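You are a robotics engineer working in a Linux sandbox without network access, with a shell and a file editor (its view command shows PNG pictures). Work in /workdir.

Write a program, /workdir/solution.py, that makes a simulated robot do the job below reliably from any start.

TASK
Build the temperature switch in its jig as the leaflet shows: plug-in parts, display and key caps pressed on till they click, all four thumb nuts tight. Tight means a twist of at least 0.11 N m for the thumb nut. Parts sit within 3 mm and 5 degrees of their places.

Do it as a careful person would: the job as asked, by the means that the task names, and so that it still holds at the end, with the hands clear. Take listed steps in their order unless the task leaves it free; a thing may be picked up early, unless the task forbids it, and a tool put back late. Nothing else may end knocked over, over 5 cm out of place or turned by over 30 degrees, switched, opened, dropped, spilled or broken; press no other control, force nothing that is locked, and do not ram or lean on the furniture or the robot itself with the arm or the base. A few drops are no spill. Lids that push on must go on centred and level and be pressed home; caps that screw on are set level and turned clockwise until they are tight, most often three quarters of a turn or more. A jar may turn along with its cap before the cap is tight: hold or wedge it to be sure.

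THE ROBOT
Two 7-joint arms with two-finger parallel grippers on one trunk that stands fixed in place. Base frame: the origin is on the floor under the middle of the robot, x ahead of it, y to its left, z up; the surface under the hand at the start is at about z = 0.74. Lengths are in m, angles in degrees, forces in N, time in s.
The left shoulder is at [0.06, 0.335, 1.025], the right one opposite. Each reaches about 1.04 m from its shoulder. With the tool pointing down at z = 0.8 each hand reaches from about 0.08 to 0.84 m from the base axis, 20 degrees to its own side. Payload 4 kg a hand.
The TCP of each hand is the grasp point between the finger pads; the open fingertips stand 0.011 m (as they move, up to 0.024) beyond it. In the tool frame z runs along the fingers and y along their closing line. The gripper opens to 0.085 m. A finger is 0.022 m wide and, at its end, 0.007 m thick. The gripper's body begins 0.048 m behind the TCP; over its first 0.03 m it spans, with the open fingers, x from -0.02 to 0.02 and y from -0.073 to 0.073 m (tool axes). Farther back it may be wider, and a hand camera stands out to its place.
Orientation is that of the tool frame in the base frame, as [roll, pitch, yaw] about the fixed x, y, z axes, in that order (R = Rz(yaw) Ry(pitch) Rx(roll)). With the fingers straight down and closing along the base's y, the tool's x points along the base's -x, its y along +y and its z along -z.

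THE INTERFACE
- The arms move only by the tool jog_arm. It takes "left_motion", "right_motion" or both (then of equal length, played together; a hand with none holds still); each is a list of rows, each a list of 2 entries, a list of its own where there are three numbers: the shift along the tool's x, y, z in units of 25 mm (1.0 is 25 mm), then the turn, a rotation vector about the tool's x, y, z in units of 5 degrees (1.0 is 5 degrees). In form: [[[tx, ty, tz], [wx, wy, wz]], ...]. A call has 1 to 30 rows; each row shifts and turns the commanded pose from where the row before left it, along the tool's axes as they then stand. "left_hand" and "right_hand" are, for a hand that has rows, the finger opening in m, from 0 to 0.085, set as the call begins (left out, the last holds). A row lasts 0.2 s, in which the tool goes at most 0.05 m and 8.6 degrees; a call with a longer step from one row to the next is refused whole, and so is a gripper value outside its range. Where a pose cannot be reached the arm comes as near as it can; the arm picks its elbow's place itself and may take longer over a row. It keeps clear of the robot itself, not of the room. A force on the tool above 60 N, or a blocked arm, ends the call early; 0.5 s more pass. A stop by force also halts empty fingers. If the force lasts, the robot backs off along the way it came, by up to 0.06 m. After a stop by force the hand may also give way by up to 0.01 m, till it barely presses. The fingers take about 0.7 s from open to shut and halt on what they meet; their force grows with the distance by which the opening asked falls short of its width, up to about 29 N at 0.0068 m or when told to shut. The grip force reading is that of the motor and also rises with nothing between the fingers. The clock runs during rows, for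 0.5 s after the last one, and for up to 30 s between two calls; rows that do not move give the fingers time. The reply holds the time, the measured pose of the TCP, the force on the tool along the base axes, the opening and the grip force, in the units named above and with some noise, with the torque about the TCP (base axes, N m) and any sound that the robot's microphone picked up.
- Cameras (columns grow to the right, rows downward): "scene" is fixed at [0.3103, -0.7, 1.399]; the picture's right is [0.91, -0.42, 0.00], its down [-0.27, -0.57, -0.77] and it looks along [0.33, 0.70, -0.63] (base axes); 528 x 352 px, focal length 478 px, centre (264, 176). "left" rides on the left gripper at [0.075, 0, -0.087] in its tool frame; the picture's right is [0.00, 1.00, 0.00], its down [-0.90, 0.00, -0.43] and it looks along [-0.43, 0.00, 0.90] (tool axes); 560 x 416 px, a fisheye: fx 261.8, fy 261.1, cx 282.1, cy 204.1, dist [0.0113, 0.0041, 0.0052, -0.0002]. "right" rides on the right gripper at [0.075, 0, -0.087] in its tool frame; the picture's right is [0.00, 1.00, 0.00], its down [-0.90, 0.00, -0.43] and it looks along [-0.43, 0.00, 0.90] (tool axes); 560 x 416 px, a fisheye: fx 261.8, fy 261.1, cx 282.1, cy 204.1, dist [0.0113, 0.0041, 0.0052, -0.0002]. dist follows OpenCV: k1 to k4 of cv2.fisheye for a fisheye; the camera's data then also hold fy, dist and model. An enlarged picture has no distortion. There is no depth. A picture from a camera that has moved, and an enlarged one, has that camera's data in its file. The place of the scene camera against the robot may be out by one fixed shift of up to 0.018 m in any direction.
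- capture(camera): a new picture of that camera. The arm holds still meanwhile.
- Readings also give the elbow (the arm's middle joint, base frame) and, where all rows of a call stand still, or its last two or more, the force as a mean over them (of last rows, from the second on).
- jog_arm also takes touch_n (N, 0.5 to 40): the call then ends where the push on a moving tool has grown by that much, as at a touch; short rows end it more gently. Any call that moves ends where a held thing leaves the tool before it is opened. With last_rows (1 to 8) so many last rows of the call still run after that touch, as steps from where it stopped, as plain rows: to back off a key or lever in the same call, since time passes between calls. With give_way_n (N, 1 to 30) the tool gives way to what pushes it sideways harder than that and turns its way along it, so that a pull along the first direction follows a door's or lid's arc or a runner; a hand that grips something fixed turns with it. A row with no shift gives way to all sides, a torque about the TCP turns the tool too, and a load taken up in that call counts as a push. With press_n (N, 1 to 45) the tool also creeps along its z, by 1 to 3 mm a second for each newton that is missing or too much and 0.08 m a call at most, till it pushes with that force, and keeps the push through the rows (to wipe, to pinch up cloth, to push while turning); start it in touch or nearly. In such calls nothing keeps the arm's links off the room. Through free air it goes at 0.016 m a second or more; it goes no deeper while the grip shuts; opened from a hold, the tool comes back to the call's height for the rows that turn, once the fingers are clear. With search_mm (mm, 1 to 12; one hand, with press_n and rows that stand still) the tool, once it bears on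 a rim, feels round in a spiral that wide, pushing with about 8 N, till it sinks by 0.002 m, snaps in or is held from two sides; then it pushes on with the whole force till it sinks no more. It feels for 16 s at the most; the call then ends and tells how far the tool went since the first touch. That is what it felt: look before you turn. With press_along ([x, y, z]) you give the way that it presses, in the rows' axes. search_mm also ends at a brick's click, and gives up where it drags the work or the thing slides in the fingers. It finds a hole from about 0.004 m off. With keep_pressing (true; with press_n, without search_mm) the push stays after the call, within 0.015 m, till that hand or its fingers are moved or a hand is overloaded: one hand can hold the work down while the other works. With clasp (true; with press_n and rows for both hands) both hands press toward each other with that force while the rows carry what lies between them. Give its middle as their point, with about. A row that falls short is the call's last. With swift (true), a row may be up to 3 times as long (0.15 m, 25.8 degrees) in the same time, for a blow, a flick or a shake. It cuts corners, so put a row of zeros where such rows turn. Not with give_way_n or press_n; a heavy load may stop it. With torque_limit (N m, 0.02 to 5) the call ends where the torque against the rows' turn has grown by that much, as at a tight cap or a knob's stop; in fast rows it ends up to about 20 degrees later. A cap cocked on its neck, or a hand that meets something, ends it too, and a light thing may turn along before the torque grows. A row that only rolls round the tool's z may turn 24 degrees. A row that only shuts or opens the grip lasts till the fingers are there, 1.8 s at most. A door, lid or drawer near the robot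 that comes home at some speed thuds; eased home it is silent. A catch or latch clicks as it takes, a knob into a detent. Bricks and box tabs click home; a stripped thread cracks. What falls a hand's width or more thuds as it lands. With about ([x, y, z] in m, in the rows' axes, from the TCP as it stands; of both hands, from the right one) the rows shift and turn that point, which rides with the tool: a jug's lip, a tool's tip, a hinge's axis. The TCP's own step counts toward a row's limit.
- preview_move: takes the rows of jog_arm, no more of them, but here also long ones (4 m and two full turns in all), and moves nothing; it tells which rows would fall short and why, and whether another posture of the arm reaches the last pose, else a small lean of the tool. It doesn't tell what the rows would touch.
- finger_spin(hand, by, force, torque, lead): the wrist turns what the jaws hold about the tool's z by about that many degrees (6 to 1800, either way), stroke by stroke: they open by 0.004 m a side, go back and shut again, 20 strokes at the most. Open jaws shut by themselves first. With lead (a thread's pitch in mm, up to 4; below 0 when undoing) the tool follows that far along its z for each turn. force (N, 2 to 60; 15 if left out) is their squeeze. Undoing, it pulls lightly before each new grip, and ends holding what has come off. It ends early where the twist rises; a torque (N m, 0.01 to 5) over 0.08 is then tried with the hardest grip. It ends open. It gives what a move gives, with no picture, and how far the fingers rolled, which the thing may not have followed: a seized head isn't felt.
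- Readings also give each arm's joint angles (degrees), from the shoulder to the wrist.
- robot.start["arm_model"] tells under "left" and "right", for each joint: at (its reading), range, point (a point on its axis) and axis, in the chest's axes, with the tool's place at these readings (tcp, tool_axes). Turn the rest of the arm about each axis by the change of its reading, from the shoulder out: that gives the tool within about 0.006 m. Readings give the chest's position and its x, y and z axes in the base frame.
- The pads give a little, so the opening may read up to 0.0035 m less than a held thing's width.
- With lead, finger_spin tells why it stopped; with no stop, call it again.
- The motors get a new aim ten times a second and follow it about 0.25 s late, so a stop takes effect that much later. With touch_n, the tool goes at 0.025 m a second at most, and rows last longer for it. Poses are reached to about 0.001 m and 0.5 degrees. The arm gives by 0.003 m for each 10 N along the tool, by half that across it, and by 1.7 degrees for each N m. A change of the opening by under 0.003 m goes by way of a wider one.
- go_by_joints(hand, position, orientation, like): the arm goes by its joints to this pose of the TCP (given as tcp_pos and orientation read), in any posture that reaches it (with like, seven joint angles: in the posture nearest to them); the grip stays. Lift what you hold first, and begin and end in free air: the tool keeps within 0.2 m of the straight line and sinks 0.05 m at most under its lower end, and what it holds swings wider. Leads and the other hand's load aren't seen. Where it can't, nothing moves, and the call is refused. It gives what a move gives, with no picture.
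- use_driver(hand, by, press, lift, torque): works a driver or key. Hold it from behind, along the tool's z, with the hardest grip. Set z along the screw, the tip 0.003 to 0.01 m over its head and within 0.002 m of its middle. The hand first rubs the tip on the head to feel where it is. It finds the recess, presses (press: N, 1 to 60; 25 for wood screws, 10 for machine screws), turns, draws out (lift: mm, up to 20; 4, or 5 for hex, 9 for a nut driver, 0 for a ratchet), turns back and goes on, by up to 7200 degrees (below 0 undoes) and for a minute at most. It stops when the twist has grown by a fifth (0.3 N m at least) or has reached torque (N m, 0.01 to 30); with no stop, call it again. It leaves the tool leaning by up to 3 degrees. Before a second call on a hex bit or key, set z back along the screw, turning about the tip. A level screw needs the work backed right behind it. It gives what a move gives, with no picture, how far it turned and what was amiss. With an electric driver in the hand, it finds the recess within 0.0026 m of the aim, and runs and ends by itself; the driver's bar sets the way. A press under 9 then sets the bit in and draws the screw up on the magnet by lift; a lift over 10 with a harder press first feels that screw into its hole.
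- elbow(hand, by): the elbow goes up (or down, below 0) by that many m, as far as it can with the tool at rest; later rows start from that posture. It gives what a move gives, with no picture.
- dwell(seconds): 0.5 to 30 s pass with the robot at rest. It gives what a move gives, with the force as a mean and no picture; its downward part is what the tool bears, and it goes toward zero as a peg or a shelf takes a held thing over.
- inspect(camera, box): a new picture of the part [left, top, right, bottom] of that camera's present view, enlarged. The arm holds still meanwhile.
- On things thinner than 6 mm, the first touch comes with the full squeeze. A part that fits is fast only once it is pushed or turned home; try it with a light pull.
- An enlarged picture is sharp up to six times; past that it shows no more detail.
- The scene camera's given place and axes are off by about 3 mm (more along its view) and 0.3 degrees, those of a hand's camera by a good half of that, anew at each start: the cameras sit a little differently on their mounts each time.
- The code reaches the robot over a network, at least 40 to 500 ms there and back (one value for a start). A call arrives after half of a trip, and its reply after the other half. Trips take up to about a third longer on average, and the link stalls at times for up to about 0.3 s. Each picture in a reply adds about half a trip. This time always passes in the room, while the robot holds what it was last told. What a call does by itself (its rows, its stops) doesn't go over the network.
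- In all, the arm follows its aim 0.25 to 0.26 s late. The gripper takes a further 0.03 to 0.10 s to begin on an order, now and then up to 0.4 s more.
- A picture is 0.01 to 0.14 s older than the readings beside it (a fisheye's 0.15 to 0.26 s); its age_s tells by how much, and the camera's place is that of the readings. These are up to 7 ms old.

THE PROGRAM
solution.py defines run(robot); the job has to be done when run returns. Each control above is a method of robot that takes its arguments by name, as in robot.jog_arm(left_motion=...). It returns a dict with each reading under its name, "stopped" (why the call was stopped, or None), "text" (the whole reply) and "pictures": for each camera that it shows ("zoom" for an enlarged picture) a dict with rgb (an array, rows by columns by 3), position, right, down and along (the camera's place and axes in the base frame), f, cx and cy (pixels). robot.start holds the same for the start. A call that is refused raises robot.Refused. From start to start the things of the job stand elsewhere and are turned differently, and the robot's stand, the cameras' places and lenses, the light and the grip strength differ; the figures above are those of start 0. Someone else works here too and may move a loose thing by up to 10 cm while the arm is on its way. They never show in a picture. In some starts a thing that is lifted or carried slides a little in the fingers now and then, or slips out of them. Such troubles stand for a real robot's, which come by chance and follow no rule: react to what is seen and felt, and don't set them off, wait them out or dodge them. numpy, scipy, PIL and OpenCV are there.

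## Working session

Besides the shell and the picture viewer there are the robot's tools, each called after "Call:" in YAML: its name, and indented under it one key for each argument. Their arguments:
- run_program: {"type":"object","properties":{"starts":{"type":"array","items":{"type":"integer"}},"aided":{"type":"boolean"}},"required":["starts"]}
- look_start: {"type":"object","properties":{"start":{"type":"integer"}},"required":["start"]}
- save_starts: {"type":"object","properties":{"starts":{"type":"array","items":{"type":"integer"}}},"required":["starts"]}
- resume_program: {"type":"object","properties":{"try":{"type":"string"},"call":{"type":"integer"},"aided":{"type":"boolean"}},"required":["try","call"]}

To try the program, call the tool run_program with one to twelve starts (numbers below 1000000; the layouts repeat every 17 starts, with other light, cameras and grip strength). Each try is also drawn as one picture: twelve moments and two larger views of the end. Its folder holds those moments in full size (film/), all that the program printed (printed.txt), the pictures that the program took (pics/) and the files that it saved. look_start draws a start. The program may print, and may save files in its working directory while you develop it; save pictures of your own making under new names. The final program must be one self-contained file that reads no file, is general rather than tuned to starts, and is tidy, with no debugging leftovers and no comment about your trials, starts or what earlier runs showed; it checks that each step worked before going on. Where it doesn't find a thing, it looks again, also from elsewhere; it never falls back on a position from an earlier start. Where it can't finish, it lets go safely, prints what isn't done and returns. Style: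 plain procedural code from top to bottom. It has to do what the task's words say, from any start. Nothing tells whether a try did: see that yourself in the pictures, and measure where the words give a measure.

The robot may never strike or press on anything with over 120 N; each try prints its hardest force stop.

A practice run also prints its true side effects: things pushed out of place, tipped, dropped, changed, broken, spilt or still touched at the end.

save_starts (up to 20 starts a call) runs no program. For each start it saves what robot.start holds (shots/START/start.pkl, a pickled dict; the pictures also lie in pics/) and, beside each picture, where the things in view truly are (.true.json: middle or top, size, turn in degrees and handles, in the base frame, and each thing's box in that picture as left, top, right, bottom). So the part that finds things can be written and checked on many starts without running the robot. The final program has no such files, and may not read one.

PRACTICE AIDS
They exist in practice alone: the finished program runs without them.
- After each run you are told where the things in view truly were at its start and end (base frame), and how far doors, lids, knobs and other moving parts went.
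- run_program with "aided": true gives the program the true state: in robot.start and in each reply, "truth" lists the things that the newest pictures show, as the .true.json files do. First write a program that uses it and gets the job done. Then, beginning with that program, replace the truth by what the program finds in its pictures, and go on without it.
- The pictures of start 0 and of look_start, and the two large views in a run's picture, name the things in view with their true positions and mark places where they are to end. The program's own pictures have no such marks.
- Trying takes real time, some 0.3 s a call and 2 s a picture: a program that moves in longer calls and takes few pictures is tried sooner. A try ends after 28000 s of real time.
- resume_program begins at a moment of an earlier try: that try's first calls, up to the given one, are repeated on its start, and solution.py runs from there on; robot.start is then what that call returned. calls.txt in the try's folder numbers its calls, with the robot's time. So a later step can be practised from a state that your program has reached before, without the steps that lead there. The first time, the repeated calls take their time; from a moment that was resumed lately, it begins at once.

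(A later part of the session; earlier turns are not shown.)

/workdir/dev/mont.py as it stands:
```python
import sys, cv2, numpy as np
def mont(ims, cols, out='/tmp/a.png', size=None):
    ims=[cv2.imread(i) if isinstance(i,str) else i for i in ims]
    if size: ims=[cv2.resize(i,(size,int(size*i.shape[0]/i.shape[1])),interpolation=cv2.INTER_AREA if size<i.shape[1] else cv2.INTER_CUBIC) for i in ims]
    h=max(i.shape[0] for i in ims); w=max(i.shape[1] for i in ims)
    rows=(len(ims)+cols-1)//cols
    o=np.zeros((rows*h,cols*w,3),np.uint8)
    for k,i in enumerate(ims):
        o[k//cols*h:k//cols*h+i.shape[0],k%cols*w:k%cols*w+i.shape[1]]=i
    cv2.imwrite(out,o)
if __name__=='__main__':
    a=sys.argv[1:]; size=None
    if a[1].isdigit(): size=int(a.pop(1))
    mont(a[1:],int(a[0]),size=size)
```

```bash
cd /workdir; cat > dev/exp.py <<'E'
import numpy as np, pickle, cv2
from types import SimpleNamespace
from scipy.spatial.transform import Rotation as Rot
np.set_printoptions(precision=2,suppress=True,linewidth=200)
W = SimpleNamespace()
SIDE = {'left': 1, 'right': -1}
DOWN = np.diag([-1., 1., -1.]); UP = np.array([0., 0., 1.]); STILL = [[0, 0, 0], [0, 0, 0]]
def turn(v): return Rot.from_rotvec(np.radians(np.asarray(v, float))).as_matrix()
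def Rz(d): return turn([0, 0, d])
def rotvec(R): return np.degrees(Rot.from_matrix(R).as_rotvec())
def unit(v): return v / np.linalg.norm(v, axis=-1, keepdims=True)
def init(robot):
    W.robot = robot; W.last = robot.start; W.aim = {h: tcp(h) for h in SIDE}
def tcp(h):
    return np.array(W.last[h + '_tcp_pos']) * 1000, Rot.from_euler('xyz', W.last[h + '_orientation'], degrees=True).as_matrix()
def posture(h, p, R, swivel=25):
    s = np.array([60, 335 * SIDE[h], 1025.]); w = p - 309.5 * R[:, 2]; d = np.linalg.norm(w - s); u = (w - s) / d
    side = unit(np.cross(UP, u)); a = min((d * d + 420.8 ** 2 - 314.4 ** 2) / (2 * d), 420.8)
    e = s + a * u + np.sqrt(420.8 ** 2 - a * a) * (np.cos(np.radians(swivel)) * np.cross(u, side) + np.sin(np.radians(swivel)) * SIDE[h] * side)
    f = R.T @ unit(w - e)
    return d, np.degrees(np.arccos(f[2])), -np.degrees(np.arctan2(SIDE[h] * f[1], f[0]))
def split(R):
    ax = np.cross(-UP, R[:, 2]); s = np.linalg.norm(ax)
    lean = ax / max(s, 1e-9) * np.degrees(np.arctan2(s, -R[2, 2])); F = turn(-lean) @ R
    return lean, np.degrees(np.arctan2(-F[1, 0], -F[0, 0]))
def path(h, p0, R0, p1, R1, step=45):
    l0, y0 = split(R0); l1, y1 = split(R1)
    dy = (y1 - y0 + 180) % 360 - 180
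    if abs(dy) > 20 or np.linalg.norm(p1-p0)>100:
        guess = -SIDE[h] * (posture(h, p1, R1)[2] - (W.last[h+'_joint angles'][6] if np.linalg.norm(p0-tcp(h)[0])<5 else posture(h, p0, R0)[2]))
        dy += 360 * round((guess - dy) / 360)
    n = max(1, int(np.ceil(max(np.linalg.norm(p1 - p0) / step, (abs(dy) + np.linalg.norm(l1 - l0)) / 8))))
    return [(p0 + (p1 - p0) * t, turn(l0 + (l1 - l0) * t) @ Rz(y0 + dy * t) @ DOWN) for t in np.arange(1, n + 1) / n]
def send(h, rows, opening=None, **kw):
    if opening is not None: kw[h + '_hand'] = float(np.clip(opening, 0, 85)) / 1000
    W.last = W.robot.jog_arm(**{h + '_motion': rows}, **kw)
    return W.last
def move(h, p, R=None, opening=None, step=45, rest=0, **kw):
    p0, R0 = W.aim[h]; p = np.array(p, float); R = R0 if R is None else R
    rows = []
    for q, Q in path(h, p0, R0, p, R, step):
        rows.append([(R0.T @ (q - p0) / 25).tolist(), (rotvec(R0.T @ Q) / 5).tolist()]); p0, R0 = q, Q
    rows += [STILL] * rest
    for i in range(0, len(rows), 30):
        if send(h, rows[i:i + 30], opening, **kw)['stopped']:
            W.aim[h] = tcp(h); return False
    pm, Rm = tcp(h)
    k = 1 if np.linalg.norm(pm - p) > 4 else 0.3
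    W.aim[h] = p + k * (pm - p), R @ turn(k * rotvec(R.T @ Rm))
    return True
def travel(h, p, R, opening=None, z=880):
    p0, R0 = W.aim[h]
    if p0[2] < z - 5: move(h, [p0[0], p0[1], z], R0, step=25)
    move(h, [p[0], p[1], max(z, p[2])], R, opening)
    move(h, p, R, step=25)
def settle(h, p, R, tol=0.35, tries=6):
    for i in range(tries):
        e = tcp(h)[0] - p
        if np.hypot(*e[:2]) < tol: break
        a = W.aim[h][0]
        move(h, np.array(p) - [0.3*e[0], 0.3*e[1], 0], R, rest=1)
    return i, tcp(h)[0] - p
def grip(h, w, n=4): return send(h, [STILL] * n, w)
def tip(w): return np.interp(w, [0, 12, 24, 38, 51, 70, 85], [24.4, 24.5, 24.3, 23.0, 21.0, 16.7, 11.4])
def pr(h, s):
    r = W.last; p, R = tcp(h)
    extra = {k: v for k, v in r.items() if not k.startswith(('left_', 'right_', 'chest', 'left joints', 'right joints')) and k not in ('text', 't', 'pictures', 'truth', 'stopped', 'arm_model')}
    print(f"{r['t']:.0f} {s}", p, 'F', r.get(h + '_mean force', r[h + '_ft_force']), 'w', round(r[h + '_opening'] * 1000, 1), r[h + '_grip_force'], (r['stopped'] or '')[:70], extra or '')
def zoom(h, P, half=45):
    c = W.robot.start['pictures'].get(h) or dict(f=261.8, fy=261.1, cx=282.1, cy=204.1)
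    p, R = tcp(h); A = R @ np.array([[0, -.9026, -.4305], [1, 0, 0], [0, -.4305, .9026]]); q = A.T @ (np.array(P) - p - R @ [75, 0, -86.5])
    th = np.arctan2(np.hypot(q[0], q[1]), q[2]); d = q[:2] / max(np.hypot(q[0], q[1]), 1e-9)
    u, v = c['cx'] + c['f'] * th * d[0], c['cy'] + c['fy'] * th * d[1]
    return W.robot.inspect(camera=h, box=[int(round(x)) for x in (max(0,u - half), max(0,v - half), min(560,u + half), min(416,v + half))])['pictures']['zoom']
E
cat > solution.py <<'E'
import sys, os
sys.path.insert(0, '/workdir/dev')
from exp import *
J=np.array([590.,-30,756.7])
def at(X,Y): return J[:2]+[Y,-X]
def pick(h,xy,tipz,yaw,w,extra=8):
    R=Rz(yaw)@DOWN; p=np.array([*xy,tipz+tip(w)])
    travel(h,p+[0,0,28],R,w+extra)
    move(h,p+[0,0,2],step=8); print(settle(h,p,R)); p=tcp(h)[0]
    grip(h,0); pr(h,'gripped'); return tcp(h)[0]-np.array([*xy,0])
def insert(h,name,xy,z_near,yaw,off,w,press=0,half=45):
    R=Rz(yaw)@DOWN; p=np.array([*xy,z_near])
    travel(h,p+[0,0,10],R); move(h,p,step=4,rest=1); print(settle(h,p,R)); 
    zoom(h,tcp(h)[0]-[0,0,25],half)
    move(h,p-[0,0,55],R,step=2,touch_n=4); pr(h,name+' touch')
    for f in press or ():
        send(h,[STILL]*6,press_n=f); W.aim[h]=tcp(h); pr(h,f' press {f}')
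    zoom(h,tcp(h)[0]-[0,0,25],half)
    grip(h,w+5); pr(h,' open')
    move(h,tcp(h)[0]+[0,0,40],step=10)
def run(robot):
    init(robot)
    move('right',[450,-380,1000],Rz(-60)@DOWN)
    h='left'
    o=pick(h,[580,130],757.5,90+90,51); print(o)
    insert(h,'power',J[:2],o[2]-760+803+2,180,o,51,half=110,press=[5])
    zb=tcp(h)[0][2]-40-o[2]+760+1.6; print('board top',zb)
    # connector truth yaw 147 -> -90 ; tool y along its long side
    for name,xy,yaw,X,w,H,py in [('conn',[575,216],147,35,20,16,270),('buzzer',[594,314],90,11,12,15,90),('fuse',[763,246],138,-11,19,18,90),('relay',[695,295],150,-35,19,16.5,90)]:
        o=pick(h,xy,750.6+6.5,yaw,w); print(o)
        insert(h,name,at(X,0),o[2]-750.6+zb+5+1.5,py,o,w,press=[8,14,20,28])
    travel(h,[590,-30,900],Rz(180)@DOWN,85); zoom(h,J,100)
    print([(t['name'],t['centre'],t['yaw'],t['tilt']) for t in W.last['truth'] if abs(t['centre'][0]-.59)<.03 and abs(t['centre'][1]+.03)<.06])
E
```

```text
(no output)
```

Call:
run_program:
  starts: [8]
  aided: true

```text
start 8: the program ran to its end; ended at 215 s after 130 calls; force stops 0; side effects: none; picture: runs/010_start8/film.png
truly, at the start (base frame, m): power board middle [0.58, 0.13, 0.763], turned -90.0 degrees; board pillar middle [0.721, -0.095, 0.762], turned 131.0 degrees; board pillar middle [0.494, -0.098, 0.762], turned 47.0 degrees; board pillar middle [0.537, -0.059, 0.762], turned -138.0 degrees; board pillar middle [0.53, -0.032, 0.762], turned -145.0 degrees; display board middle [0.664, 0.13, 0.765], turned -90.0 degrees; case cover middle [0.755, 0.13, 0.771], turned -90.0 degrees; plug-in relay middle [0.695, 0.295, 0.759], turned -30.0 degrees; blade fuse middle [0.763, 0.246, 0.76], turned -42.0 degrees; buzzer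 middle [0.594, 0.314, 0.758], turned -68.0 degrees; output connector middle [0.575, 0.216, 0.759], turned 147.0 degrees; display module middle [0.68, -0.035, 0.757], turned 57.0 degrees; key cap middle [0.516, -0.157, 0.757], turned 64.0 degrees; key cap middle [0.596, -0.127, 0.757], turned -157.0 degrees; key cap middle [0.755, -0.257, 0.757], turned -25.0 degrees; key cap middle [0.499, 0.077, 0.757], turned 28.0 degrees
truly, at the end (base frame, m): power board middle [0.569, 0.147, 0.763], turned -92.0 degrees; board pillar middle [0.721, -0.095, 0.762], turned 131.0 degrees; board pillar middle [0.494, -0.098, 0.762], turned 47.0 degrees; board pillar middle [0.537, -0.059, 0.762], turned -138.0 degrees; board pillar middle [0.53, -0.032, 0.762], turned -145.0 degrees; display board middle [0.664, 0.13, 0.765], turned -90.0 degrees; case cover middle [0.755, 0.13, 0.771], turned -90.0 degrees; plug-in relay middle [0.591, 0.003, 0.765], turned -88.0 degrees; blade fuse middle [0.59, -0.02, 0.766], turned -91.0 degrees; buzzer middle [0.592, -0.042, 0.764], turned -67.0 degrees; output connector middle [0.591, -0.067, 0.765], turned -90.0 degrees; display module middle [0.68, -0.035, 0.757], turned 57.0 degrees; key cap middle [0.516, -0.157, 0.757], turned 64.0 degrees; key cap middle [0.596, -0.127, 0.757], turned -157.0 degrees; key cap middle [0.755, -0.257, 0.757], turned -25.0 degrees; key cap middle [0.499, 0.077, 0.757], turned 28.0 degrees
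0.1 782.2]
(2, array([ 0. ,  0.1, -0.2]))
113 buzzer touch [589.9 -40.6 788.1] F [0.3, 1.0, 0.8] w 12.1 37.0 stopped in row 6 (left hand): the force on the tool changed by as much {'stopped in row 6 (left hand)': "the force on the tool changed by as much as was asked; the commanded pose now lies on the row's line, as far along as the tool got"}
115  press 8 [590.4 -41.  787.9] F [-1.54, 0.93, 6.97] w 12.1 36.5  
117  press 14 [591.1 -41.6 788. ] F [-3.29, 2.34, 13.22] w 12.1 36.7  
119  press 20 [591.8 -41.9 787.8] F [-4.67, 2.91, 19.08] w 12.1 36.3  
121  press 28 [592.6 -42.5 787.6] F [-5.78, 4.04, 26.27] w 12.1 36.8  
124  open [592.8 -42.7 786.9] F [-0.1, -0.18, 0.29] w 16.7 0.2  
(0, array([0.1 , 0.  , 1.12]))
134 gripped [763.3 246.5 783. ] F [-0.07, -0.14, 0.11] w 18.8 36.0  
[  0.3   0.5 783. ]
(5, array([0. , 0.8, 0.1]))
153 fuse touch [590.3 -18.5 789.1] F [0.0, 0.8, 1.3] w 18.8 37.5 stopped in row 5 (left hand): the force on the tool changed by as much {'stopped in row 5 (left hand)': "the force on the tool changed by as much as was asked; the commanded pose now lies on the row's line, as far along as the tool got"}
155  press 8 [590.8 -18.9 789.1] F [-1.26, 1.27, 7.02] w 18.8 36.2  
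157  press 14 [591.1 -19.4 789. ] F [-1.83, 1.93, 12.61] w 18.8 36.8  
159  press 20 [591.7 -19.8 788.6] F [-3.19, 2.07, 18.76] w 18.8 36.7  
161  press 28 [592.4 -20.6 788.5] F [-5.53, 3.79, 26.14] w 18.8 36.6  
163  open [592.6 -20.7 788. ] F [-0.09, 0.16, 0.4] w 24.2 0.1  
(5, array([-0.2 ,  0.1 , -0.28]))
180 gripped [694.8 295.  781.7] F [-0.33, 0.24, 0.71] w 19.2 36.1  
[ -0.2   0.  781.7]
(5, array([ 0.3, -0.1,  0.5]))
196 relay touch [589.8   6.1 787.7] F [-0.6, -0.3, 0.2] w 18.8 36.8 stopped in row 5 (left hand): the force on the tool changed by as much {'stopped in row 5 (left hand)': "the force on the tool changed by as much as was asked; the commanded pose now lies on the row's line, as far along as the tool got"}
198  press 8 [590.1   5.6 787.5] F [-0.88, 1.61, 6.65] w 18.8 37.0  
200  press 14 [590.6   5.  787.4] F [-2.6, 2.64, 12.76] w 18.8 36.6  
202  press 20 [591.4   4.6 787.4] F [-4.31, 3.55, 18.97] w 18.8 36.5  
204  press 28 [592.    4.  787.5] F [-5.28, 4.06, 26.36] w 18.8 37.1  
207  open [592.2   3.7 787. ] F [-0.11, -0.14, 0.09] w 23.8 0.0  
[('plug-in relay', [0.591, 0.003, 0.765], -88.0, 0), ('blade fuse', [0.59, -0.02, 0.766], -91.0, 0), ('buzzer', [0.592, -0.042, 0.764], -67.0, 0), ('output connector', [0.591, -0.067, 0.765], -90.0, 0)]
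```

```bash
cd /workdir; d=$(ls -d runs/* | tail -1); head -40 $d/printed.txt | cut -c1-220; python3 dev/mont.py 6 320 $d/pics/*zoom.png
```

```text
(5, array([2. , 0.2, 4.4]))
20 gripped [582.  128.1 784.8] F [1.13, -1.4, 53.93] w 56.7 32.0  
[  2.   -1.9 784.8]
(5, array([-0.7,  0.4, -0.4]))
40 power touch [589.9 -29.8 780.9] F [-0.8, 0.4, 0.7] w 0.0 26.5 stopped in row 28 (left hand): the force on the tool changed by as muc {'stopped in row 28 (left hand)': "the force on the tool changed by as much as was a
42  press 5 [590.1 -30.  780.9] F [-0.7, 0.05, 4.39] w 0.0 26.5  
46  open [590.2 -29.8 781.1] F [-0.04, 0.22, 0.02] w 56.1 0.0  
board top 754.5999999999999
(1, array([-0.1 ,  0.2 ,  2.03]))
57 gripped [575.  216.2 783.9] F [0.11, -0.08, 0.26] w 20.1 36.9  
[  0.    0.2 783.9]
(5, array([-0.1, -0.1,  0.7]))
74 conn touch [589.4 -65.1 789.9] F [0.5, -0.1, 0.7] w 20.1 36.6 stopped in row 4 (left hand): the force on the tool changed by as much {'stopped in row 4 (left hand)': "the force on the tool changed by as much as was as
76  press 8 [589.8 -65.1 789.6] F [-1.58, 0.86, 6.68] w 20.1 36.9  
78  press 14 [590.5 -65.4 789.7] F [-2.83, 1.91, 13.01] w 20.1 36.4  
80  press 20 [591.2 -65.8 789.5] F [-3.95, 2.91, 18.86] w 20.1 36.8  
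82  press 28 [592.2 -66.4 789.1] F [-5.69, 3.9, 26.52] w 20.1 36.7  
85  open [592.5 -66.6 788.6] F [-0.14, 0.02, 0.39] w 24.8 0.0  
(2, array([-0.2, -0.1,  0.1]))
100 gripped [593.8 314.1 782.2] F [-0.02, 0.23, 0.76] w 12.1 37.1  
[ -0.2   0.1 782.2]
(2, array([ 0. ,  0.1, -0.2]))
113 buzzer touch [589.9 -40.6 788.1] F [0.3, 1.0, 0.8] w 12.1 37.0 stopped in row 6 (left hand): the force on the tool changed by as much {'stopped in row 6 (left hand)': "the force on the tool changed by as much as was 
115  press 8 [590.4 -41.  787.9] F [-1.54, 0.93, 6.97] w 12.1 36.5  
117  press 14 [591.1 -41.6 788. ] F [-3.29, 2.34, 13.22] w 12.1 36.7  
119  press 20 [591.8 -41.9 787.8] F [-4.67, 2.91, 19.08] w 12.1 36.3  
121  press 28 [592.6 -42.5 787.6] F [-5.78, 4.04, 26.27] w 12.1 36.8  
124  open [592.8 -42.7 786.9] F [-0.1, -0.18, 0.29] w 16.7 0.2  
(0, array([0.1 , 0.  , 1.12]))
134 gripped [763.3 246.5 783. ] F [-0.07, -0.14, 0.11] w 18.8 36.0  
[  0.3   0.5 783. ]
(5, array([0. , 0.8, 0.1]))
153 fuse touch [590.3 -18.5 789.1] F [0.0, 0.8, 1.3] w 18.8 37.5 stopped in row 5 (left hand): the force on the tool changed by as much {'stopped in row 5 (left hand)': "the force on the tool changed by as much as was as
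155  press 8 [590.8 -18.9 789.1] F [-1.26, 1.27, 7.02] w 18.8 36.2  
157  press 14 [591.1 -19.4 789. ] F [-1.83, 1.93, 12.61] w 18.8 36.8  
159  press 20 [591.7 -19.8 788.6] F [-3.19, 2.07, 18.76] w 18.8 36.7  
161  press 28 [592.4 -20.6 788.5] F [-5.53, 3.79, 26.14] w 18.8 36.6  
163  open [592.6 -20.7 788. ] F [-0.09, 0.16, 0.4] w 24.2 0.1  
(5, array([-0.2 ,  0.1 , -0.28]))
180 gripped [694.8 295.  781.7] F [-0.33, 0.24, 0.71] w 19.2 36.1  
```

View /tmp/a.png

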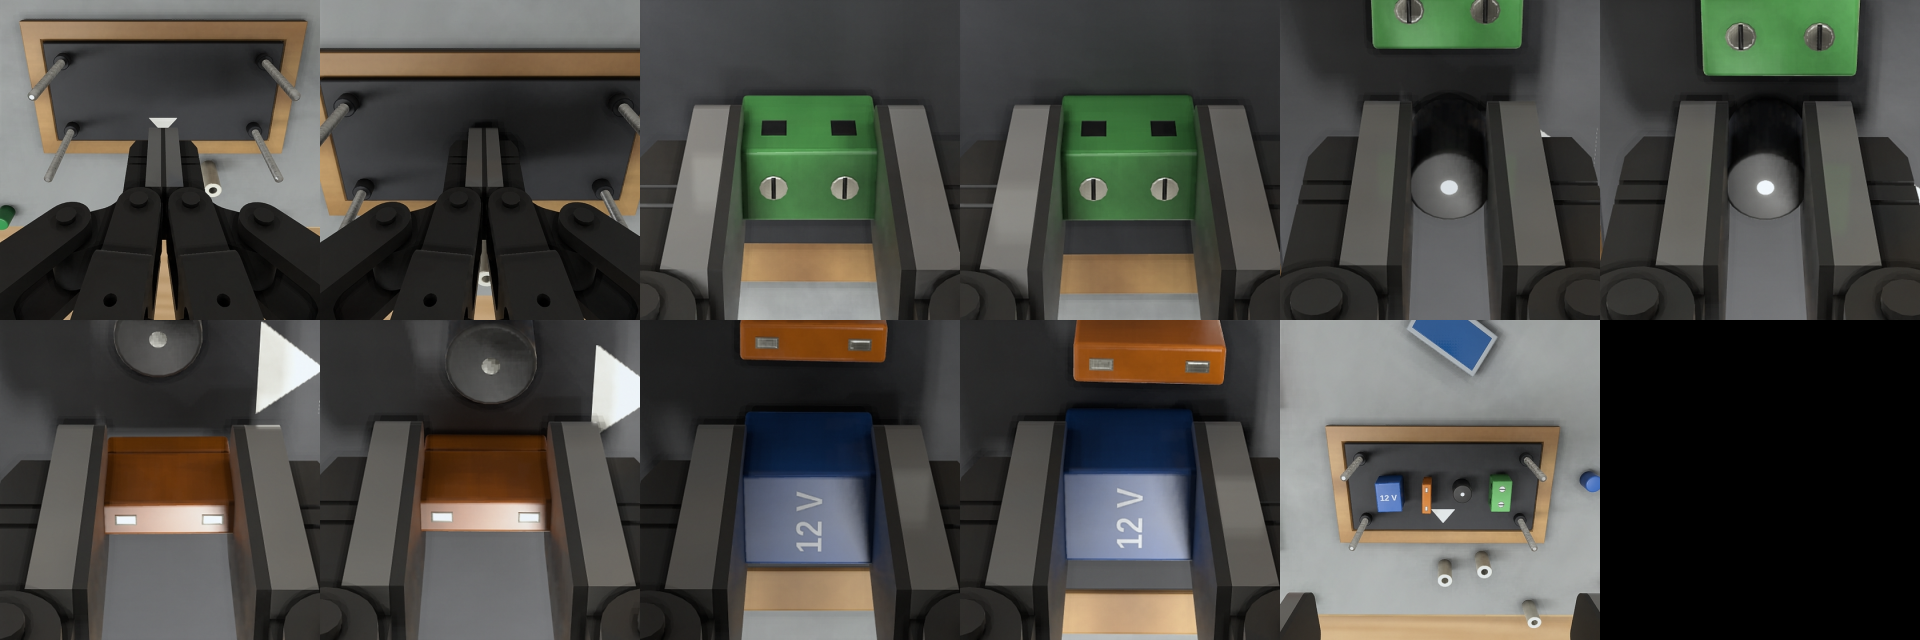

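```bash
cd /workdir; sed -i "s/not k.startswith(('left_', 'right_', 'chest', 'left joints', 'right joints'))/not k.startswith(('left_', 'right_', 'chest', 'left joints', 'right joints','stopped in'))/; s/\[:70\]/[:40]/" dev/exp.py
python3 - <<'E'
import pickle,numpy as np,cv2
s=pickle.load(open('shots/8/start.pkl','rb')); c=s['pictures']['right']; im=c['rgb'].astype(float)+1
m=((im[...,2]/im[...,1]<0.45)&(im[...,0]/im[...,1]>1.1)&(im[...,0]/im[...,1]<1.6)&(im[...,0]>70)).astype(np.uint8)
n,l,st,ce=cv2.connectedComponentsWithStats(m)
for k in range(1,n):
    if 15<st[k,4]<200:
        d=(ce[k]+.5-[c['cx'],c['cy']])/c['f']; t=np.linalg.norm(d); t0=t/(1+.0113*t*t); r=np.array(c['along'])*np.cos(t0)+np.sin(t0)*(d[0]*np.array(c['right'])+d[1]*np.array(c['down']))/t
        print(st[k,4],np.round((c['position']+r*(.758-c['position'][2])/r[2])*1000))
E
cat > solution.py <<'E'
import sys, os
sys.path.insert(0, '/workdir/dev')
from exp import *
J=np.array([590.,-30,756.7])
def at(X,Y): return J[:2]+[Y,-X]
def pick(h,xy,tipz,yaw,w,extra=8):
    R=Rz(yaw)@DOWN; p=np.array([*xy,tipz+tip(w)])
    travel(h,p+[0,0,28],R,w+extra)
    move(h,p,step=10,rest=1); settle(h,p,R,0.5,3); p=tcp(h)[0]
    grip(h,0,3); pr(h,'gripped'); return tcp(h)[0]-np.array([*xy,0])
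def insert(h,name,xy,z_near,yaw,off,w,press=0,half=45,step=2):
    R=Rz(yaw)@DOWN; p=np.array([*xy,z_near])
    travel(h,p+[0,0,10],R); move(h,p,step=4,rest=1); print(settle(h,p,R,0.4,4)); 
    move(h,p-[0,0,50],R,step=step,touch_n=4); pr(h,name+' touch')
    for f in press or ():
        send(h,[STILL]*4,press_n=f); W.aim[h]=tcp(h); pr(h,f' press {f}')
    zoom(h,tcp(h)[0]-[0,0,25],half)
    grip(h,w+5,2)
    move(h,tcp(h)[0]+[0,0,40],step=10)
def tr(n): return [(t['name'],t['centre'],t['foot_top_z'],t['yaw'],t['tilt']) for t in W.last['truth'] if abs(t['centre'][0]-.59)<.03 and abs(t['centre'][1]+.03)<.06 and n in t['name']]
def run(robot):
    init(robot)
    move('right',[450,-380,1000],Rz(-60)@DOWN)
    h='left'
    o=pick(h,[580,130],757.5,90,51); print(o)
    insert(h,'power',J[:2],o[2]-760+803+2,90,o,51,half=110,press=[5],step=4)
    zb=tr('power')[0][2][0]*1000+1.6; print('board top',zb,tr('power'))
    for name,xy,yaw,X,w,H,py in [('conn',[575,216],147,35,20,16,270),('buzzer',[594,314],90,11,12,15,90),('fuse',[763,246],138,-11,19,18,90),('relay',[695,295],150,-35,19,16.5,90)]:
        o=pick(h,xy,750.6+7,yaw,w); print(o)
        insert(h,name,at(X,0),o[2]-750.6+zb+5+1.5,py,o,w,press=[8,14,20,28])
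    travel(h,[560,-30,880],Rz(90)@DOWN,85); zoom(h,J,100)
    print(tr(''))
    move(h,[450,380,1000],Rz(60)@DOWN)
    h='right'
    for xy,yaw,X,Y,py in [([537,-59],-75,52,20.5,-135),([530,-32],-90,52,-20.5,-45),([494,-98],-90,-52,20.5,-45),([721,-95],-90,-52,-20.5,-135)]:
        o=pick(h,xy,750.6+13,yaw,10)
        insert(h,'pillar',at(X,Y),o[2]-750.6+803+1.5,py,o,10,step=4)
    print(tr('pillar'))
E
```

```text
43 [ 566. -194.  758.]
37 [ 615. -309.  758.]
20 [ 752. -258.  758.]
23 [ 784. -209.  758.]
37 [ 896. -190.  758.]
```

Call:
run_program:
  starts: [8]
  aided: true

```text
start 8: the program ran to its end; ended at 294 s after 188 calls; force stops 0; side effects: none; picture: runs/011_start8/film.png
truly, at the start (base frame, m): power board middle [0.58, 0.13, 0.763], turned -90.0 degrees; board pillar middle [0.721, -0.095, 0.762], turned 131.0 degrees; board pillar middle [0.494, -0.098, 0.762], turned 47.0 degrees; board pillar middle [0.537, -0.059, 0.762], turned -138.0 degrees; board pillar middle [0.53, -0.032, 0.762], turned -145.0 degrees; display board middle [0.664, 0.13, 0.765], turned -90.0 degrees; case cover middle [0.755, 0.13, 0.771], turned -90.0 degrees; plug-in relay middle [0.695, 0.295, 0.759], turned -30.0 degrees; blade fuse middle [0.763, 0.246, 0.76], turned -42.0 degrees; buzzer middle [0.594, 0.314, 0.758], turned -68.0 degrees; output connector middle [0.575, 0.216, 0.759], turned 147.0 degrees; display module middle [0.68, -0.035, 0.757], turned 57.0 degrees; key cap middle [0.516, -0.157, 0.757], turned 64.0 degrees; key cap middle [0.596, -0.127, 0.757], turned -157.0 degrees; key cap middle [0.755, -0.257, 0.757], turned -25.0 degrees; key cap middle [0.499, 0.077, 0.757], turned 28.0 degrees
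truly, at the end (base frame, m): power board middle [0.591, -0.031, 0.765], turned -90.0 degrees; board pillar middle [0.57, 0.022, 0.775], turned 85.0 degrees; board pillar middle [0.612, 0.021, 0.775], turned 92.0 degrees; board pillar middle [0.611, -0.083, 0.775], turned 162.0 degrees; board pillar middle [0.57, -0.083, 0.775], turned -107.0 degrees; display board middle [0.664, 0.13, 0.765], turned -90.0 degrees; case cover middle [0.755, 0.13, 0.771], turned -90.0 degrees; plug-in relay middle [0.591, 0.003, 0.774], turned -89.0 degrees; blade fuse middle [0.591, -0.02, 0.773], turned -90.0 degrees; buzzer middle [0.591, -0.042, 0.771], turned -68.0 degrees; output connector middle [0.591, -0.066, 0.772], turned -90.0 degrees; display module middle [0.68, -0.035, 0.757], turned 57.0 degrees; key cap middle [0.516, -0.157, 0.757], turned 64.0 degrees; key cap middle [0.596, -0.127, 0.757], turned -157.0 degrees; key cap middle [0.755, -0.257, 0.757], turned -25.0 degrees; key cap middle [0.499, 0.077, 0.757], turned 28.0 degrees
 [-8.16, 5.56, 26.06] w 12.0 36.4  
120 gripped [763.8 245.3 780.9] F [-0.06, -0.02, 0.09] w 18.9 36.8  
[  0.8  -0.7 780.9]
(3, array([0.2, 0.7, 0.3]))
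134 fuse touch [590.3 -18.  798.3] F [0.2, -0.2, 1.7] w 18.9 36.6 stopped in row 4 (left hand): the force  
136  press 8 [590.6 -18.2 797.9] F [-0.67, 0.09, 5.89] w 18.9 36.6  
137  press 14 [591.5 -18.8 797.7] F [-1.25, 0.97, 11.93] w 18.9 37.0  
139  press 20 [591.  -19.5 793.1] F [-4.16, 1.77, 17.33] w 18.9 36.8  {'heard': 'snap'}
140  press 28 [591.1 -19.6 792.9] F [-6.49, 3.34, 26.17] w 18.9 37.2  
156 gripped [694.7 294.7 781.8] F [-0.05, -0.09, 0.21] w 19.2 36.2  
[ -0.3  -0.3 781.8]
(3, array([ 0.1, -0.3,  0.6]))
169 relay touch [590.1   4.6 799.3] F [0.8, -1.2, 0.1] w 19.2 36.8 stopped in row 5 (left hand): the force  
170  press 8 [590.6   4.3 799. ] F [-1.41, 0.54, 6.17] w 19.2 37.1  
172  press 14 [591.2   3.5 798.8] F [-2.35, 1.55, 12.22] w 19.2 36.7  
173  press 20 [591.5   2.8 798.8] F [-3.85, 2.52, 18.25] w 19.2 36.8  
175  press 28 [591.9   1.8 798.7] F [-5.91, 3.37, 26.13] w 19.2 36.7  
[('power board', [0.591, -0.03, 0.765], [0.762, 0.769], -90.0, 0), ('plug-in relay', [0.591, 0.005, 0.774], [0.764, 0.785], -90.0, 20), ('blade fuse', [0.591, -0.019, 0.773], [0.764, 0.782], -90.0, 0), ('buzzer', [0.591, -0.041, 0.771], [0.764, 0.779], -67.0, 0), ('output connector', [0.591, -0.065, 0.772], [0.764, 0.78], -89.0, 0)]
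196 gripped [536.8 -58.8 788.8] F [0.01, -0.12, 0.07] w 9.5 36.5  
(1, array([ 0. , -0.1, -0.3]))
207 pillar touch [610.8 -81.2 801.1] F [-0.5, 0.1, 0.1] w 9.5 37.0 stopped in row 13 (right hand): the forc 
222 gripped [529.1 -32.8 787.9] F [0.3, 0.25, -0.17] w 9.5 36.8  
(3, array([ 0.3, -0.1,  0.3]))
236 pillar touch [569.7 -81.3 800. ] F [0.2, -0.5, 0.5] w 9.5 36.9 stopped in row 13 (right hand): the forc 
247 gripped [494.1 -97.8 788.5] F [-0.04, -0.05, -0.12] w 9.9 37.0  
(3, array([0.1, 0.1, 0.2]))
261 pillar touch [610.9  21.1 801. ] F [0.2, 0.9, 0.1] w 9.9 36.2 stopped in row 13 (right hand): the forc 
276 gripped [720.5 -95.  788.4] F [0.21, 0.01, 0.18] w 10.1 36.5  
(3, array([-0.6,  0. ,  0.6]))
291 pillar touch [569.4  21.6 800.7] F [0.3, -0.4, 0.3] w 10.1 36.8 stopped in row 13 (right hand): the forc 
[('board pillar', [0.57, 0.022, 0.775], [0.764, 0.786], 85.0, 0), ('board pillar', [0.612, 0.021, 0.775], [0.764, 0.786], 92.0, 0), ('board pillar', [0.611, -0.083, 0.775], [0.764, 0.786], 162.0, 0), ('board pillar', [0.57, -0.083, 0.775], [0.764, 0.786], -107.0, 0)]
```

```bash
cd /workdir; d=$(ls -d runs/* | tail -1); head -34 $d/printed.txt | cut -c1-220; tail -1 $d/calls.txt; python3 dev/mont.py 5 340 $d/pics/*zoom.png
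```

```text
14 gripped [579.7 130.1 777.5] F [0.18, 0.02, 0.14] w 50.6 36.7  
[ -0.3   0.1 777.5]
(3, array([ 0.5, -0.5, -0.3]))
28 power touch [590.  -30.3 779.5] F [0.5, 0.0, 0.8] w 50.6 37.1 stopped in row 13 (left hand): the force 
30  press 5 [590.2 -30.5 779.4] F [-0.29, -0.01, 3.98] w 50.6 37.0  
board top 763.6 [('power board', [0.59, -0.031, 0.765], [0.762, 0.769], -90.0, 0)]
46 gripped [575.2 216.5 782.6] F [0.19, 0.0, 0.54] w 19.9 36.1  
[  0.2   0.5 782.6]
(3, array([-0.3, -0.9,  0.3]))
62 conn touch [590.1 -65.9 795.5] F [0.3, 0.3, -0.1] w 19.9 36.5 stopped in row 7 (left hand): the force  {'heard': 'snap'}
63  press 8 [590.9 -66.3 795.4] F [-1.97, 1.18, 6.54] w 19.9 36.8  
65  press 14 [591.  -66.4 795.3] F [-2.85, 2.25, 12.36] w 19.9 36.8  
66  press 20 [591.2 -66.6 795.3] F [-4.36, 3.65, 18.8] w 19.9 36.5  
68  press 28 [591.2 -66.6 795.1] F [-7.11, 5.91, 26.37] w 19.9 37.1  
87 gripped [594.1 314.8 782. ] F [0.1, 0.05, 0.13] w 12.0 36.9  
[  0.1   0.8 782. ]
(1, array([ 0.3,  0.2, -0.5]))
98 buzzer touch [590.4 -40.5 794.6] F [0.3, 0.1, -0.3] w 12.0 36.7 stopped in row 6 (left hand): the force  {'heard': 'snap'}
99  press 8 [591.2 -41.  794.7] F [-1.13, 1.01, 6.52] w 12.0 37.1  
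101  press 14 [591.4 -41.1 794.6] F [-3.03, 2.24, 12.81] w 12.0 36.3  
102  press 20 [591.5 -41.2 794.6] F [-5.44, 3.57, 18.56] w 12.0 36.6  
104  press 28 [591.6 -41.3 794.4] F [-8.16, 5.56, 26.06] w 12.0 36.4  
120 gripped [763.8 245.3 780.9] F [-0.06, -0.02, 0.09] w 18.9 36.8  
[  0.8  -0.7 780.9]
(3, array([0.2, 0.7, 0.3]))
134 fuse touch [590.3 -18.  798.3] F [0.2, -0.2, 1.7] w 18.9 36.6 stopped in row 4 (left hand): the force  
136  press 8 [590.6 -18.2 797.9] F [-0.67, 0.09, 5.89] w 18.9 36.6  
137  press 14 [591.5 -18.8 797.7] F [-1.25, 0.97, 11.93] w 18.9 37.0  
139  press 20 [591.  -19.5 793.1] F [-4.16, 1.77, 17.33] w 18.9 36.8  {'heard': 'snap'}
140  press 28 [591.1 -19.6 792.9] F [-6.49, 3.34, 26.17] w 18.9 37.2  
156 gripped [694.7 294.7 781.8] F [-0.05, -0.09, 0.21] w 19.2 36.2  
[ -0.3  -0.3 781.8]
(3, array([ 0.1, -0.3,  0.6]))
169 relay touch [590.1   4.6 799.3] F [0.8, -1.2, 0.1] w 19.2 36.8 stopped in row 5 (left hand): the force  
188 294.2 s jog_arm
```

View /tmp/a.png

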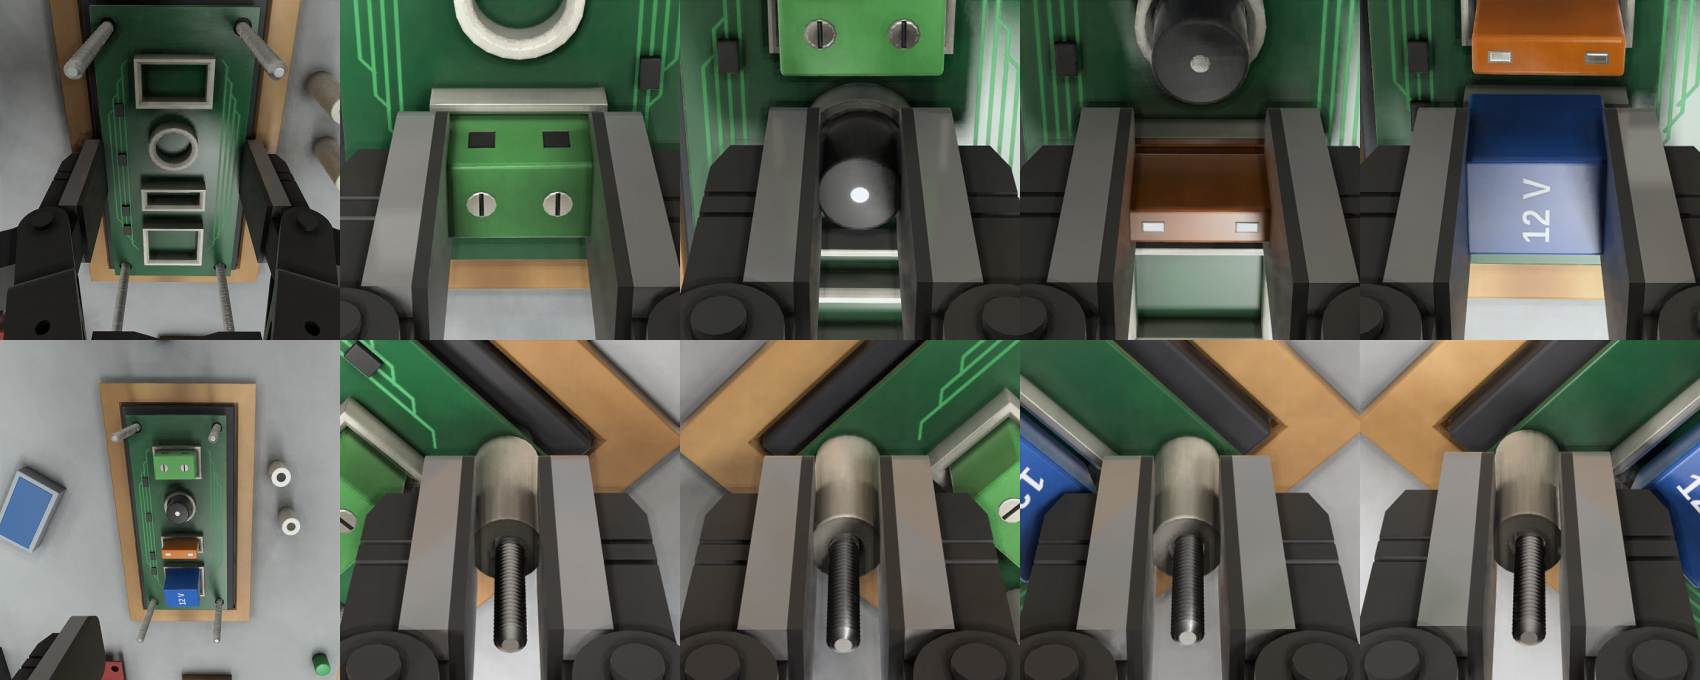

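```bash
cd /workdir
cat > solution.py <<'E'
import sys, os
sys.path.insert(0, '/workdir/dev')
from exp import *
J=np.array([590.6,-30.6,756.7])
def at(X,Y): return J[:2]+[Y,-X]
def pick(h,xy,tipz,yaw,w,extra=8,z=880):
    R=Rz(yaw)@DOWN; p=np.array([*xy,tipz+tip(w)])
    travel(h,p+[0,0,28],R,w+extra,z)
    move(h,p,step=10,rest=1); settle(h,p,R,0.5,3); p=tcp(h)[0]
    grip(h,0,3); pr(h,'gripped'); return tcp(h)[0]-np.array([*xy,0])
def insert(h,name,xy,z_near,yaw,off,w,press=0,half=45,step=2,release=True):
    R=Rz(yaw)@DOWN; p=np.array([*xy,z_near])
    travel(h,p+[0,0,10],R); move(h,p,step=4,rest=1); print(settle(h,p,R,0.4,4)); zoom(h,tcp(h)[0]-[0,0,25],100)
    move(h,p-[0,0,50],R,step=step,touch_n=4); pr(h,name+' touch')
    for f in press or ():
        send(h,[STILL]*4,press_n=f); W.aim[h]=tcp(h); pr(h,f' press {f}')
    if release:
        grip(h,w+5,2)
        move(h,tcp(h)[0]+[0,0,40],step=10)
def tr(n): return [(t['name'],t['centre'],t['foot_top_z'],t['yaw'],t['tilt']) for t in W.last['truth'] if abs(t['centre'][0]-.59)<.03 and abs(t['centre'][1]+.03)<.06 and n in t['name']]
def nut_xy(h,xy):
    out=[]
    for yaw in (-60,-240):
        R=Rz(yaw)@DOWN; travel(h,np.array([*xy,850])-R@[50,0,0],R,85,z=850); send(h,[STILL]*2)
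        c=zoom(h,[*xy,760],40); im=cv2.GaussianBlur(c['rgb'],(0,0),1.5).astype(float)+1
        m=((im[...,2]/im[...,1]<0.6)&(im[...,0]/im[...,1]>1.15)).astype(np.uint8)
        n,l,st,ce=cv2.connectedComponentsWithStats(m); k=1+np.argmax(st[1:,4])
        d=(ce[k]+.5-[c['cx'],c['cy']])/c['f']; r=c['along']+d[0]*c['right']+d[1]*c['down']
        out.append((c['position']+r*(.757-c['position'][2])/r[2])[:2]*1000)
    print(out); return np.mean(out,0)
def run(robot):
    init(robot)
    travel('right',[450,-380,1000],Rz(-60)@DOWN)
    h='left'
    o=pick(h,[664,130],757.5,90,51)
    insert(h,'dboard',J[:2],o[2]-760+803+2,90,o,51,half=110,press=[5],step=4); print(tr('display board'))
    o=pick(h,[499,77],750.6+3,90,11)
    insert(h,'green',at(34,-11.5),o[2]-750.6+795+2,90,o,11,press=[8,14]); print(tr('key'))
    travel(h,[450,380,1000],Rz(60)@DOWN)
    h='right'
    for xy,X,Y in [([596,-127],-34,-11.5),([516,-157],-34,11.5)]:
        o=pick(h,xy,750.6+3,-90,11)
        insert(h,'cap',at(X,Y),o[2]-750.6+795+2,-90,o,11,press=[8,14])
    print(tr('key'))
    o=pick(h,[680,-35],750.6+5.5,57-180,24)
    insert(h,'display',at(0,0),o[2]-750.6+787.2+4.2+2,-90,o,24,press=[8,14,20]); print(tr('display m'))
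    travel(h,[450,-380,1000],Rz(-60)@DOWN)
    h='left'
    o=pick(h,[755,130],791.6-15,90,59,z=850)
    insert(h,'cover',at(0,0),o[2]-750.6+803+2,90,o,59,press=[8],step=4); print(tr('cover'))
    travel(h,[450,380,1000],Rz(60)@DOWN)
    h='right'
    for xy,X,Y,yaw in [([566,-194],52,20.5,-135),([615,-309],52,-20.5,-45)]:
        xy=nut_xy(h,xy)
        o=pick(h,xy,750.6+4,-200,15)
        insert(h,'nut',at(X,Y),o[2]-750.6+803+2,yaw,o,15,press=[4],release=False)
        for k in range(3):
            W.last=robot.finger_spin(hand=h,by=1080,force=20,torque=0.14,lead=0.7); W.aim[h]=tcp(h); pr(h,'spin'); print(W.last['text'].split('chest axes')[1][50:], W.last['text'][:200].split('t: ')[0], W.last[h+'_orientation'])
            zoom(h,tcp(h)[0]-[0,0,25],45)
        move(h,tcp(h)[0]+[0,0,40],step=10)
    travel(h,[560,-30,900],Rz(-90)@DOWN,85); zoom(h,J+[0,0,40],100)
E
```

```text
(no output)
```

Call:
resume_program:
  try: "runs/011_start8"
  call: 188
  aided: true

```text
start 8: the program ran to its end; ended at 946 s after 193 calls; force stops 0; side effects: none; picture: runs/012_start8/film.png
truly, at the start (base frame, m): power board middle [0.58, 0.13, 0.763], turned -90.0 degrees; board pillar middle [0.721, -0.095, 0.762], turned 131.0 degrees; board pillar middle [0.494, -0.098, 0.762], turned 47.0 degrees; board pillar middle [0.537, -0.059, 0.762], turned -138.0 degrees; board pillar middle [0.53, -0.032, 0.762], turned -145.0 degrees; display board middle [0.664, 0.13, 0.765], turned -90.0 degrees; case cover middle [0.755, 0.13, 0.771], turned -90.0 degrees; plug-in relay middle [0.695, 0.295, 0.759], turned -30.0 degrees; blade fuse middle [0.763, 0.246, 0.76], turned -42.0 degrees; buzzer middle [0.594, 0.314, 0.758], turned -68.0 degrees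; output connector middle [0.575, 0.216, 0.759], turned 147.0 degrees; display module middle [0.68, -0.035, 0.757], turned 57.0 degrees; key cap middle [0.516, -0.157, 0.757], turned 64.0 degrees; key cap middle [0.596, -0.127, 0.757], turned -157.0 degrees; key cap middle [0.755, -0.257, 0.757], turned -25.0 degrees; key cap middle [0.499, 0.077, 0.757], turned 28.0 degrees
truly, at the end (base frame, m): power board middle [0.59, -0.03, 0.765], turned -90.0 degrees; board pillar middle [0.61, 0.022, 0.775], turned 82.0 degrees; board pillar middle [0.611, -0.081, 0.775], turned 158.0 degrees; board pillar middle [0.569, -0.082, 0.775], turned -98.0 degrees; display board middle [0.589, -0.029, 0.79], turned -89.0 degrees; case cover middle [0.59, -0.03, 0.777], turned -90.0 degrees; plug-in relay middle [0.59, 0.005, 0.773], turned -90.0 degrees; blade fuse middle [0.59, -0.019, 0.773], turned -91.0 degrees; buzzer middle [0.59, -0.041, 0.771], turned -68.0 degrees; output connector middle [0.59, -0.065, 0.773], turned -90.0 degrees; display module middle [0.589, -0.029, 0.793], turned 90.0 degrees; key cap middle [0.601, 0.005, 0.797], turned 65.0 degrees; key cap middle [0.578, 0.005, 0.797], turned -156.0 degrees; key cap middle [0.755, -0.257, 0.757], turned -25.0 degrees; key cap middle [0.578, -0.063, 0.797], turned 28.0 degrees; thumb nut middle [0.77, -0.048, 0.756], turned 155.0 degrees
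hand): the force 
448  press 8 [590.4 -29.7 817.2] F [-0.97, -0.74, 4.96] w 24.1 36.8  {'heard': 'snap'}
450  press 14 [590.6 -29.4 817.1] F [-2.45, -1.51, 12.16] w 24.1 37.0  
451  press 20 [591.  -29.4 816.9] F [-4.4, -1.8, 18.18] w 24.1 36.7  
[('display module', [0.591, -0.03, 0.793], [0.787, 0.799], 90.0, 0)]
469 gripped [754.6 130.4 796.4] F [0.02, 0.04, 0.1] w 59.0 36.4  
(3, array([-0.9,  0.4,  0.3]))
484 cover touch [590.5 -31.7 832.3] F [0.4, 0.1, 0.5] w 59.0 36.6 stopped in row 8 (left hand): the force  
485  press 8 [590.6 -31.9 831.9] F [-0.6, -0.57, 5.33] w 59.0 36.7  
[('case cover', [0.591, -0.032, 0.785], [0.765, 0.805], -90.0, 0)]
[array([ 565.24, -194.14]), array([ 565.12, -191.14])]
518 gripped [ 564.5 -193.5  779.3] F [-0.02, -0.09, -0.14] w 14.7 36.4  
(1, array([-0.1, -0.2,  0.8]))
529 nut touch [611.8 -82.5 833.5] F [-0.7, -1.3, 0.7] w 14.7 37.1 stopped in row 3 (right hand): the force 
530  press 4 [612.2 -82.4 833.3] F [-1.1, -0.26, 3.25] w 14.7 36.1  
592 spin [610.  -81.3 828.6] F [0.11, -0.27, -0.1] w 22.5 0.0  {'fingers rolled': 920.0, 'strokes': 6}
0]]
fingers rolled: 920.0
strokes: 6  [-179.2, 0.2, -154.8]
663 spin [610.1 -82.6 827.2] F [-0.18, -0.03, -0.19] w 22.5 0.1  {'fingers rolled': 900.0, 'strokes': 6}
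0]]
fingers rolled: 900.0
strokes: 6  [179.9, -0.2, -154.9]
724 spin [610.6 -82.1 827. ] F [0.08, 0.1, 0.16] w 22.5 0.0 the twist at the wrist rose to the torqu {'fingers rolled': 553.0, 'strokes': 6}
0]]
fingers rolled: 553.0
strokes: 6
stopped: the twist at the wrist rose to the torque asked for  [179.3, 0.8, 1.1]
[array([ 615.37, -309.89]), array([ 615.11, -307.25])]
752 gripped [ 614.7 -308.2  780.5] F [0.2, -0.23, -0.09] w 14.7 37.1  
(1, array([ 0. , -0.3,  0. ]))
765 nut touch [570.2 -82.9 831.1] F [0.7, 0.0, 0.3] w 14.7 36.7 stopped in row 5 (right hand): the force 
767  press 4 [570.1 -82.9 831. ] F [1.18, 0.14, 3.45] w 14.7 36.8  
829 spin [569.6 -81.4 828.7] F [0.15, -0.05, 0.08] w 22.7 0.0  {'fingers rolled': 1020.0, 'strokes': 6}
0]]
fingers rolled: 1020.0
strokes: 6  [-179.8, 0.4, -165.3]
899 spin [570.  -82.  828.1] F [0.1, -0.17, 0.01] w 23.1 0.2  {'fingers rolled': 900.0, 'strokes': 6}
0]]
fingers rolled: 900.0
strokes: 6  [179.9, 0.5, -165.5]
937 spin [569.5 -81.6 827.5] F [0.07, -0.16, -0.04] w 22.2 0.0 the twist at the wrist rose to the torqu {'fingers rolled': 285.0, 'strokes': 4}
0]]
fingers rolled: 285.0
strokes: 4
stopped: the twist at the wrist rose to the torque asked for  [-179.6, 0.2, -38.7]
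```

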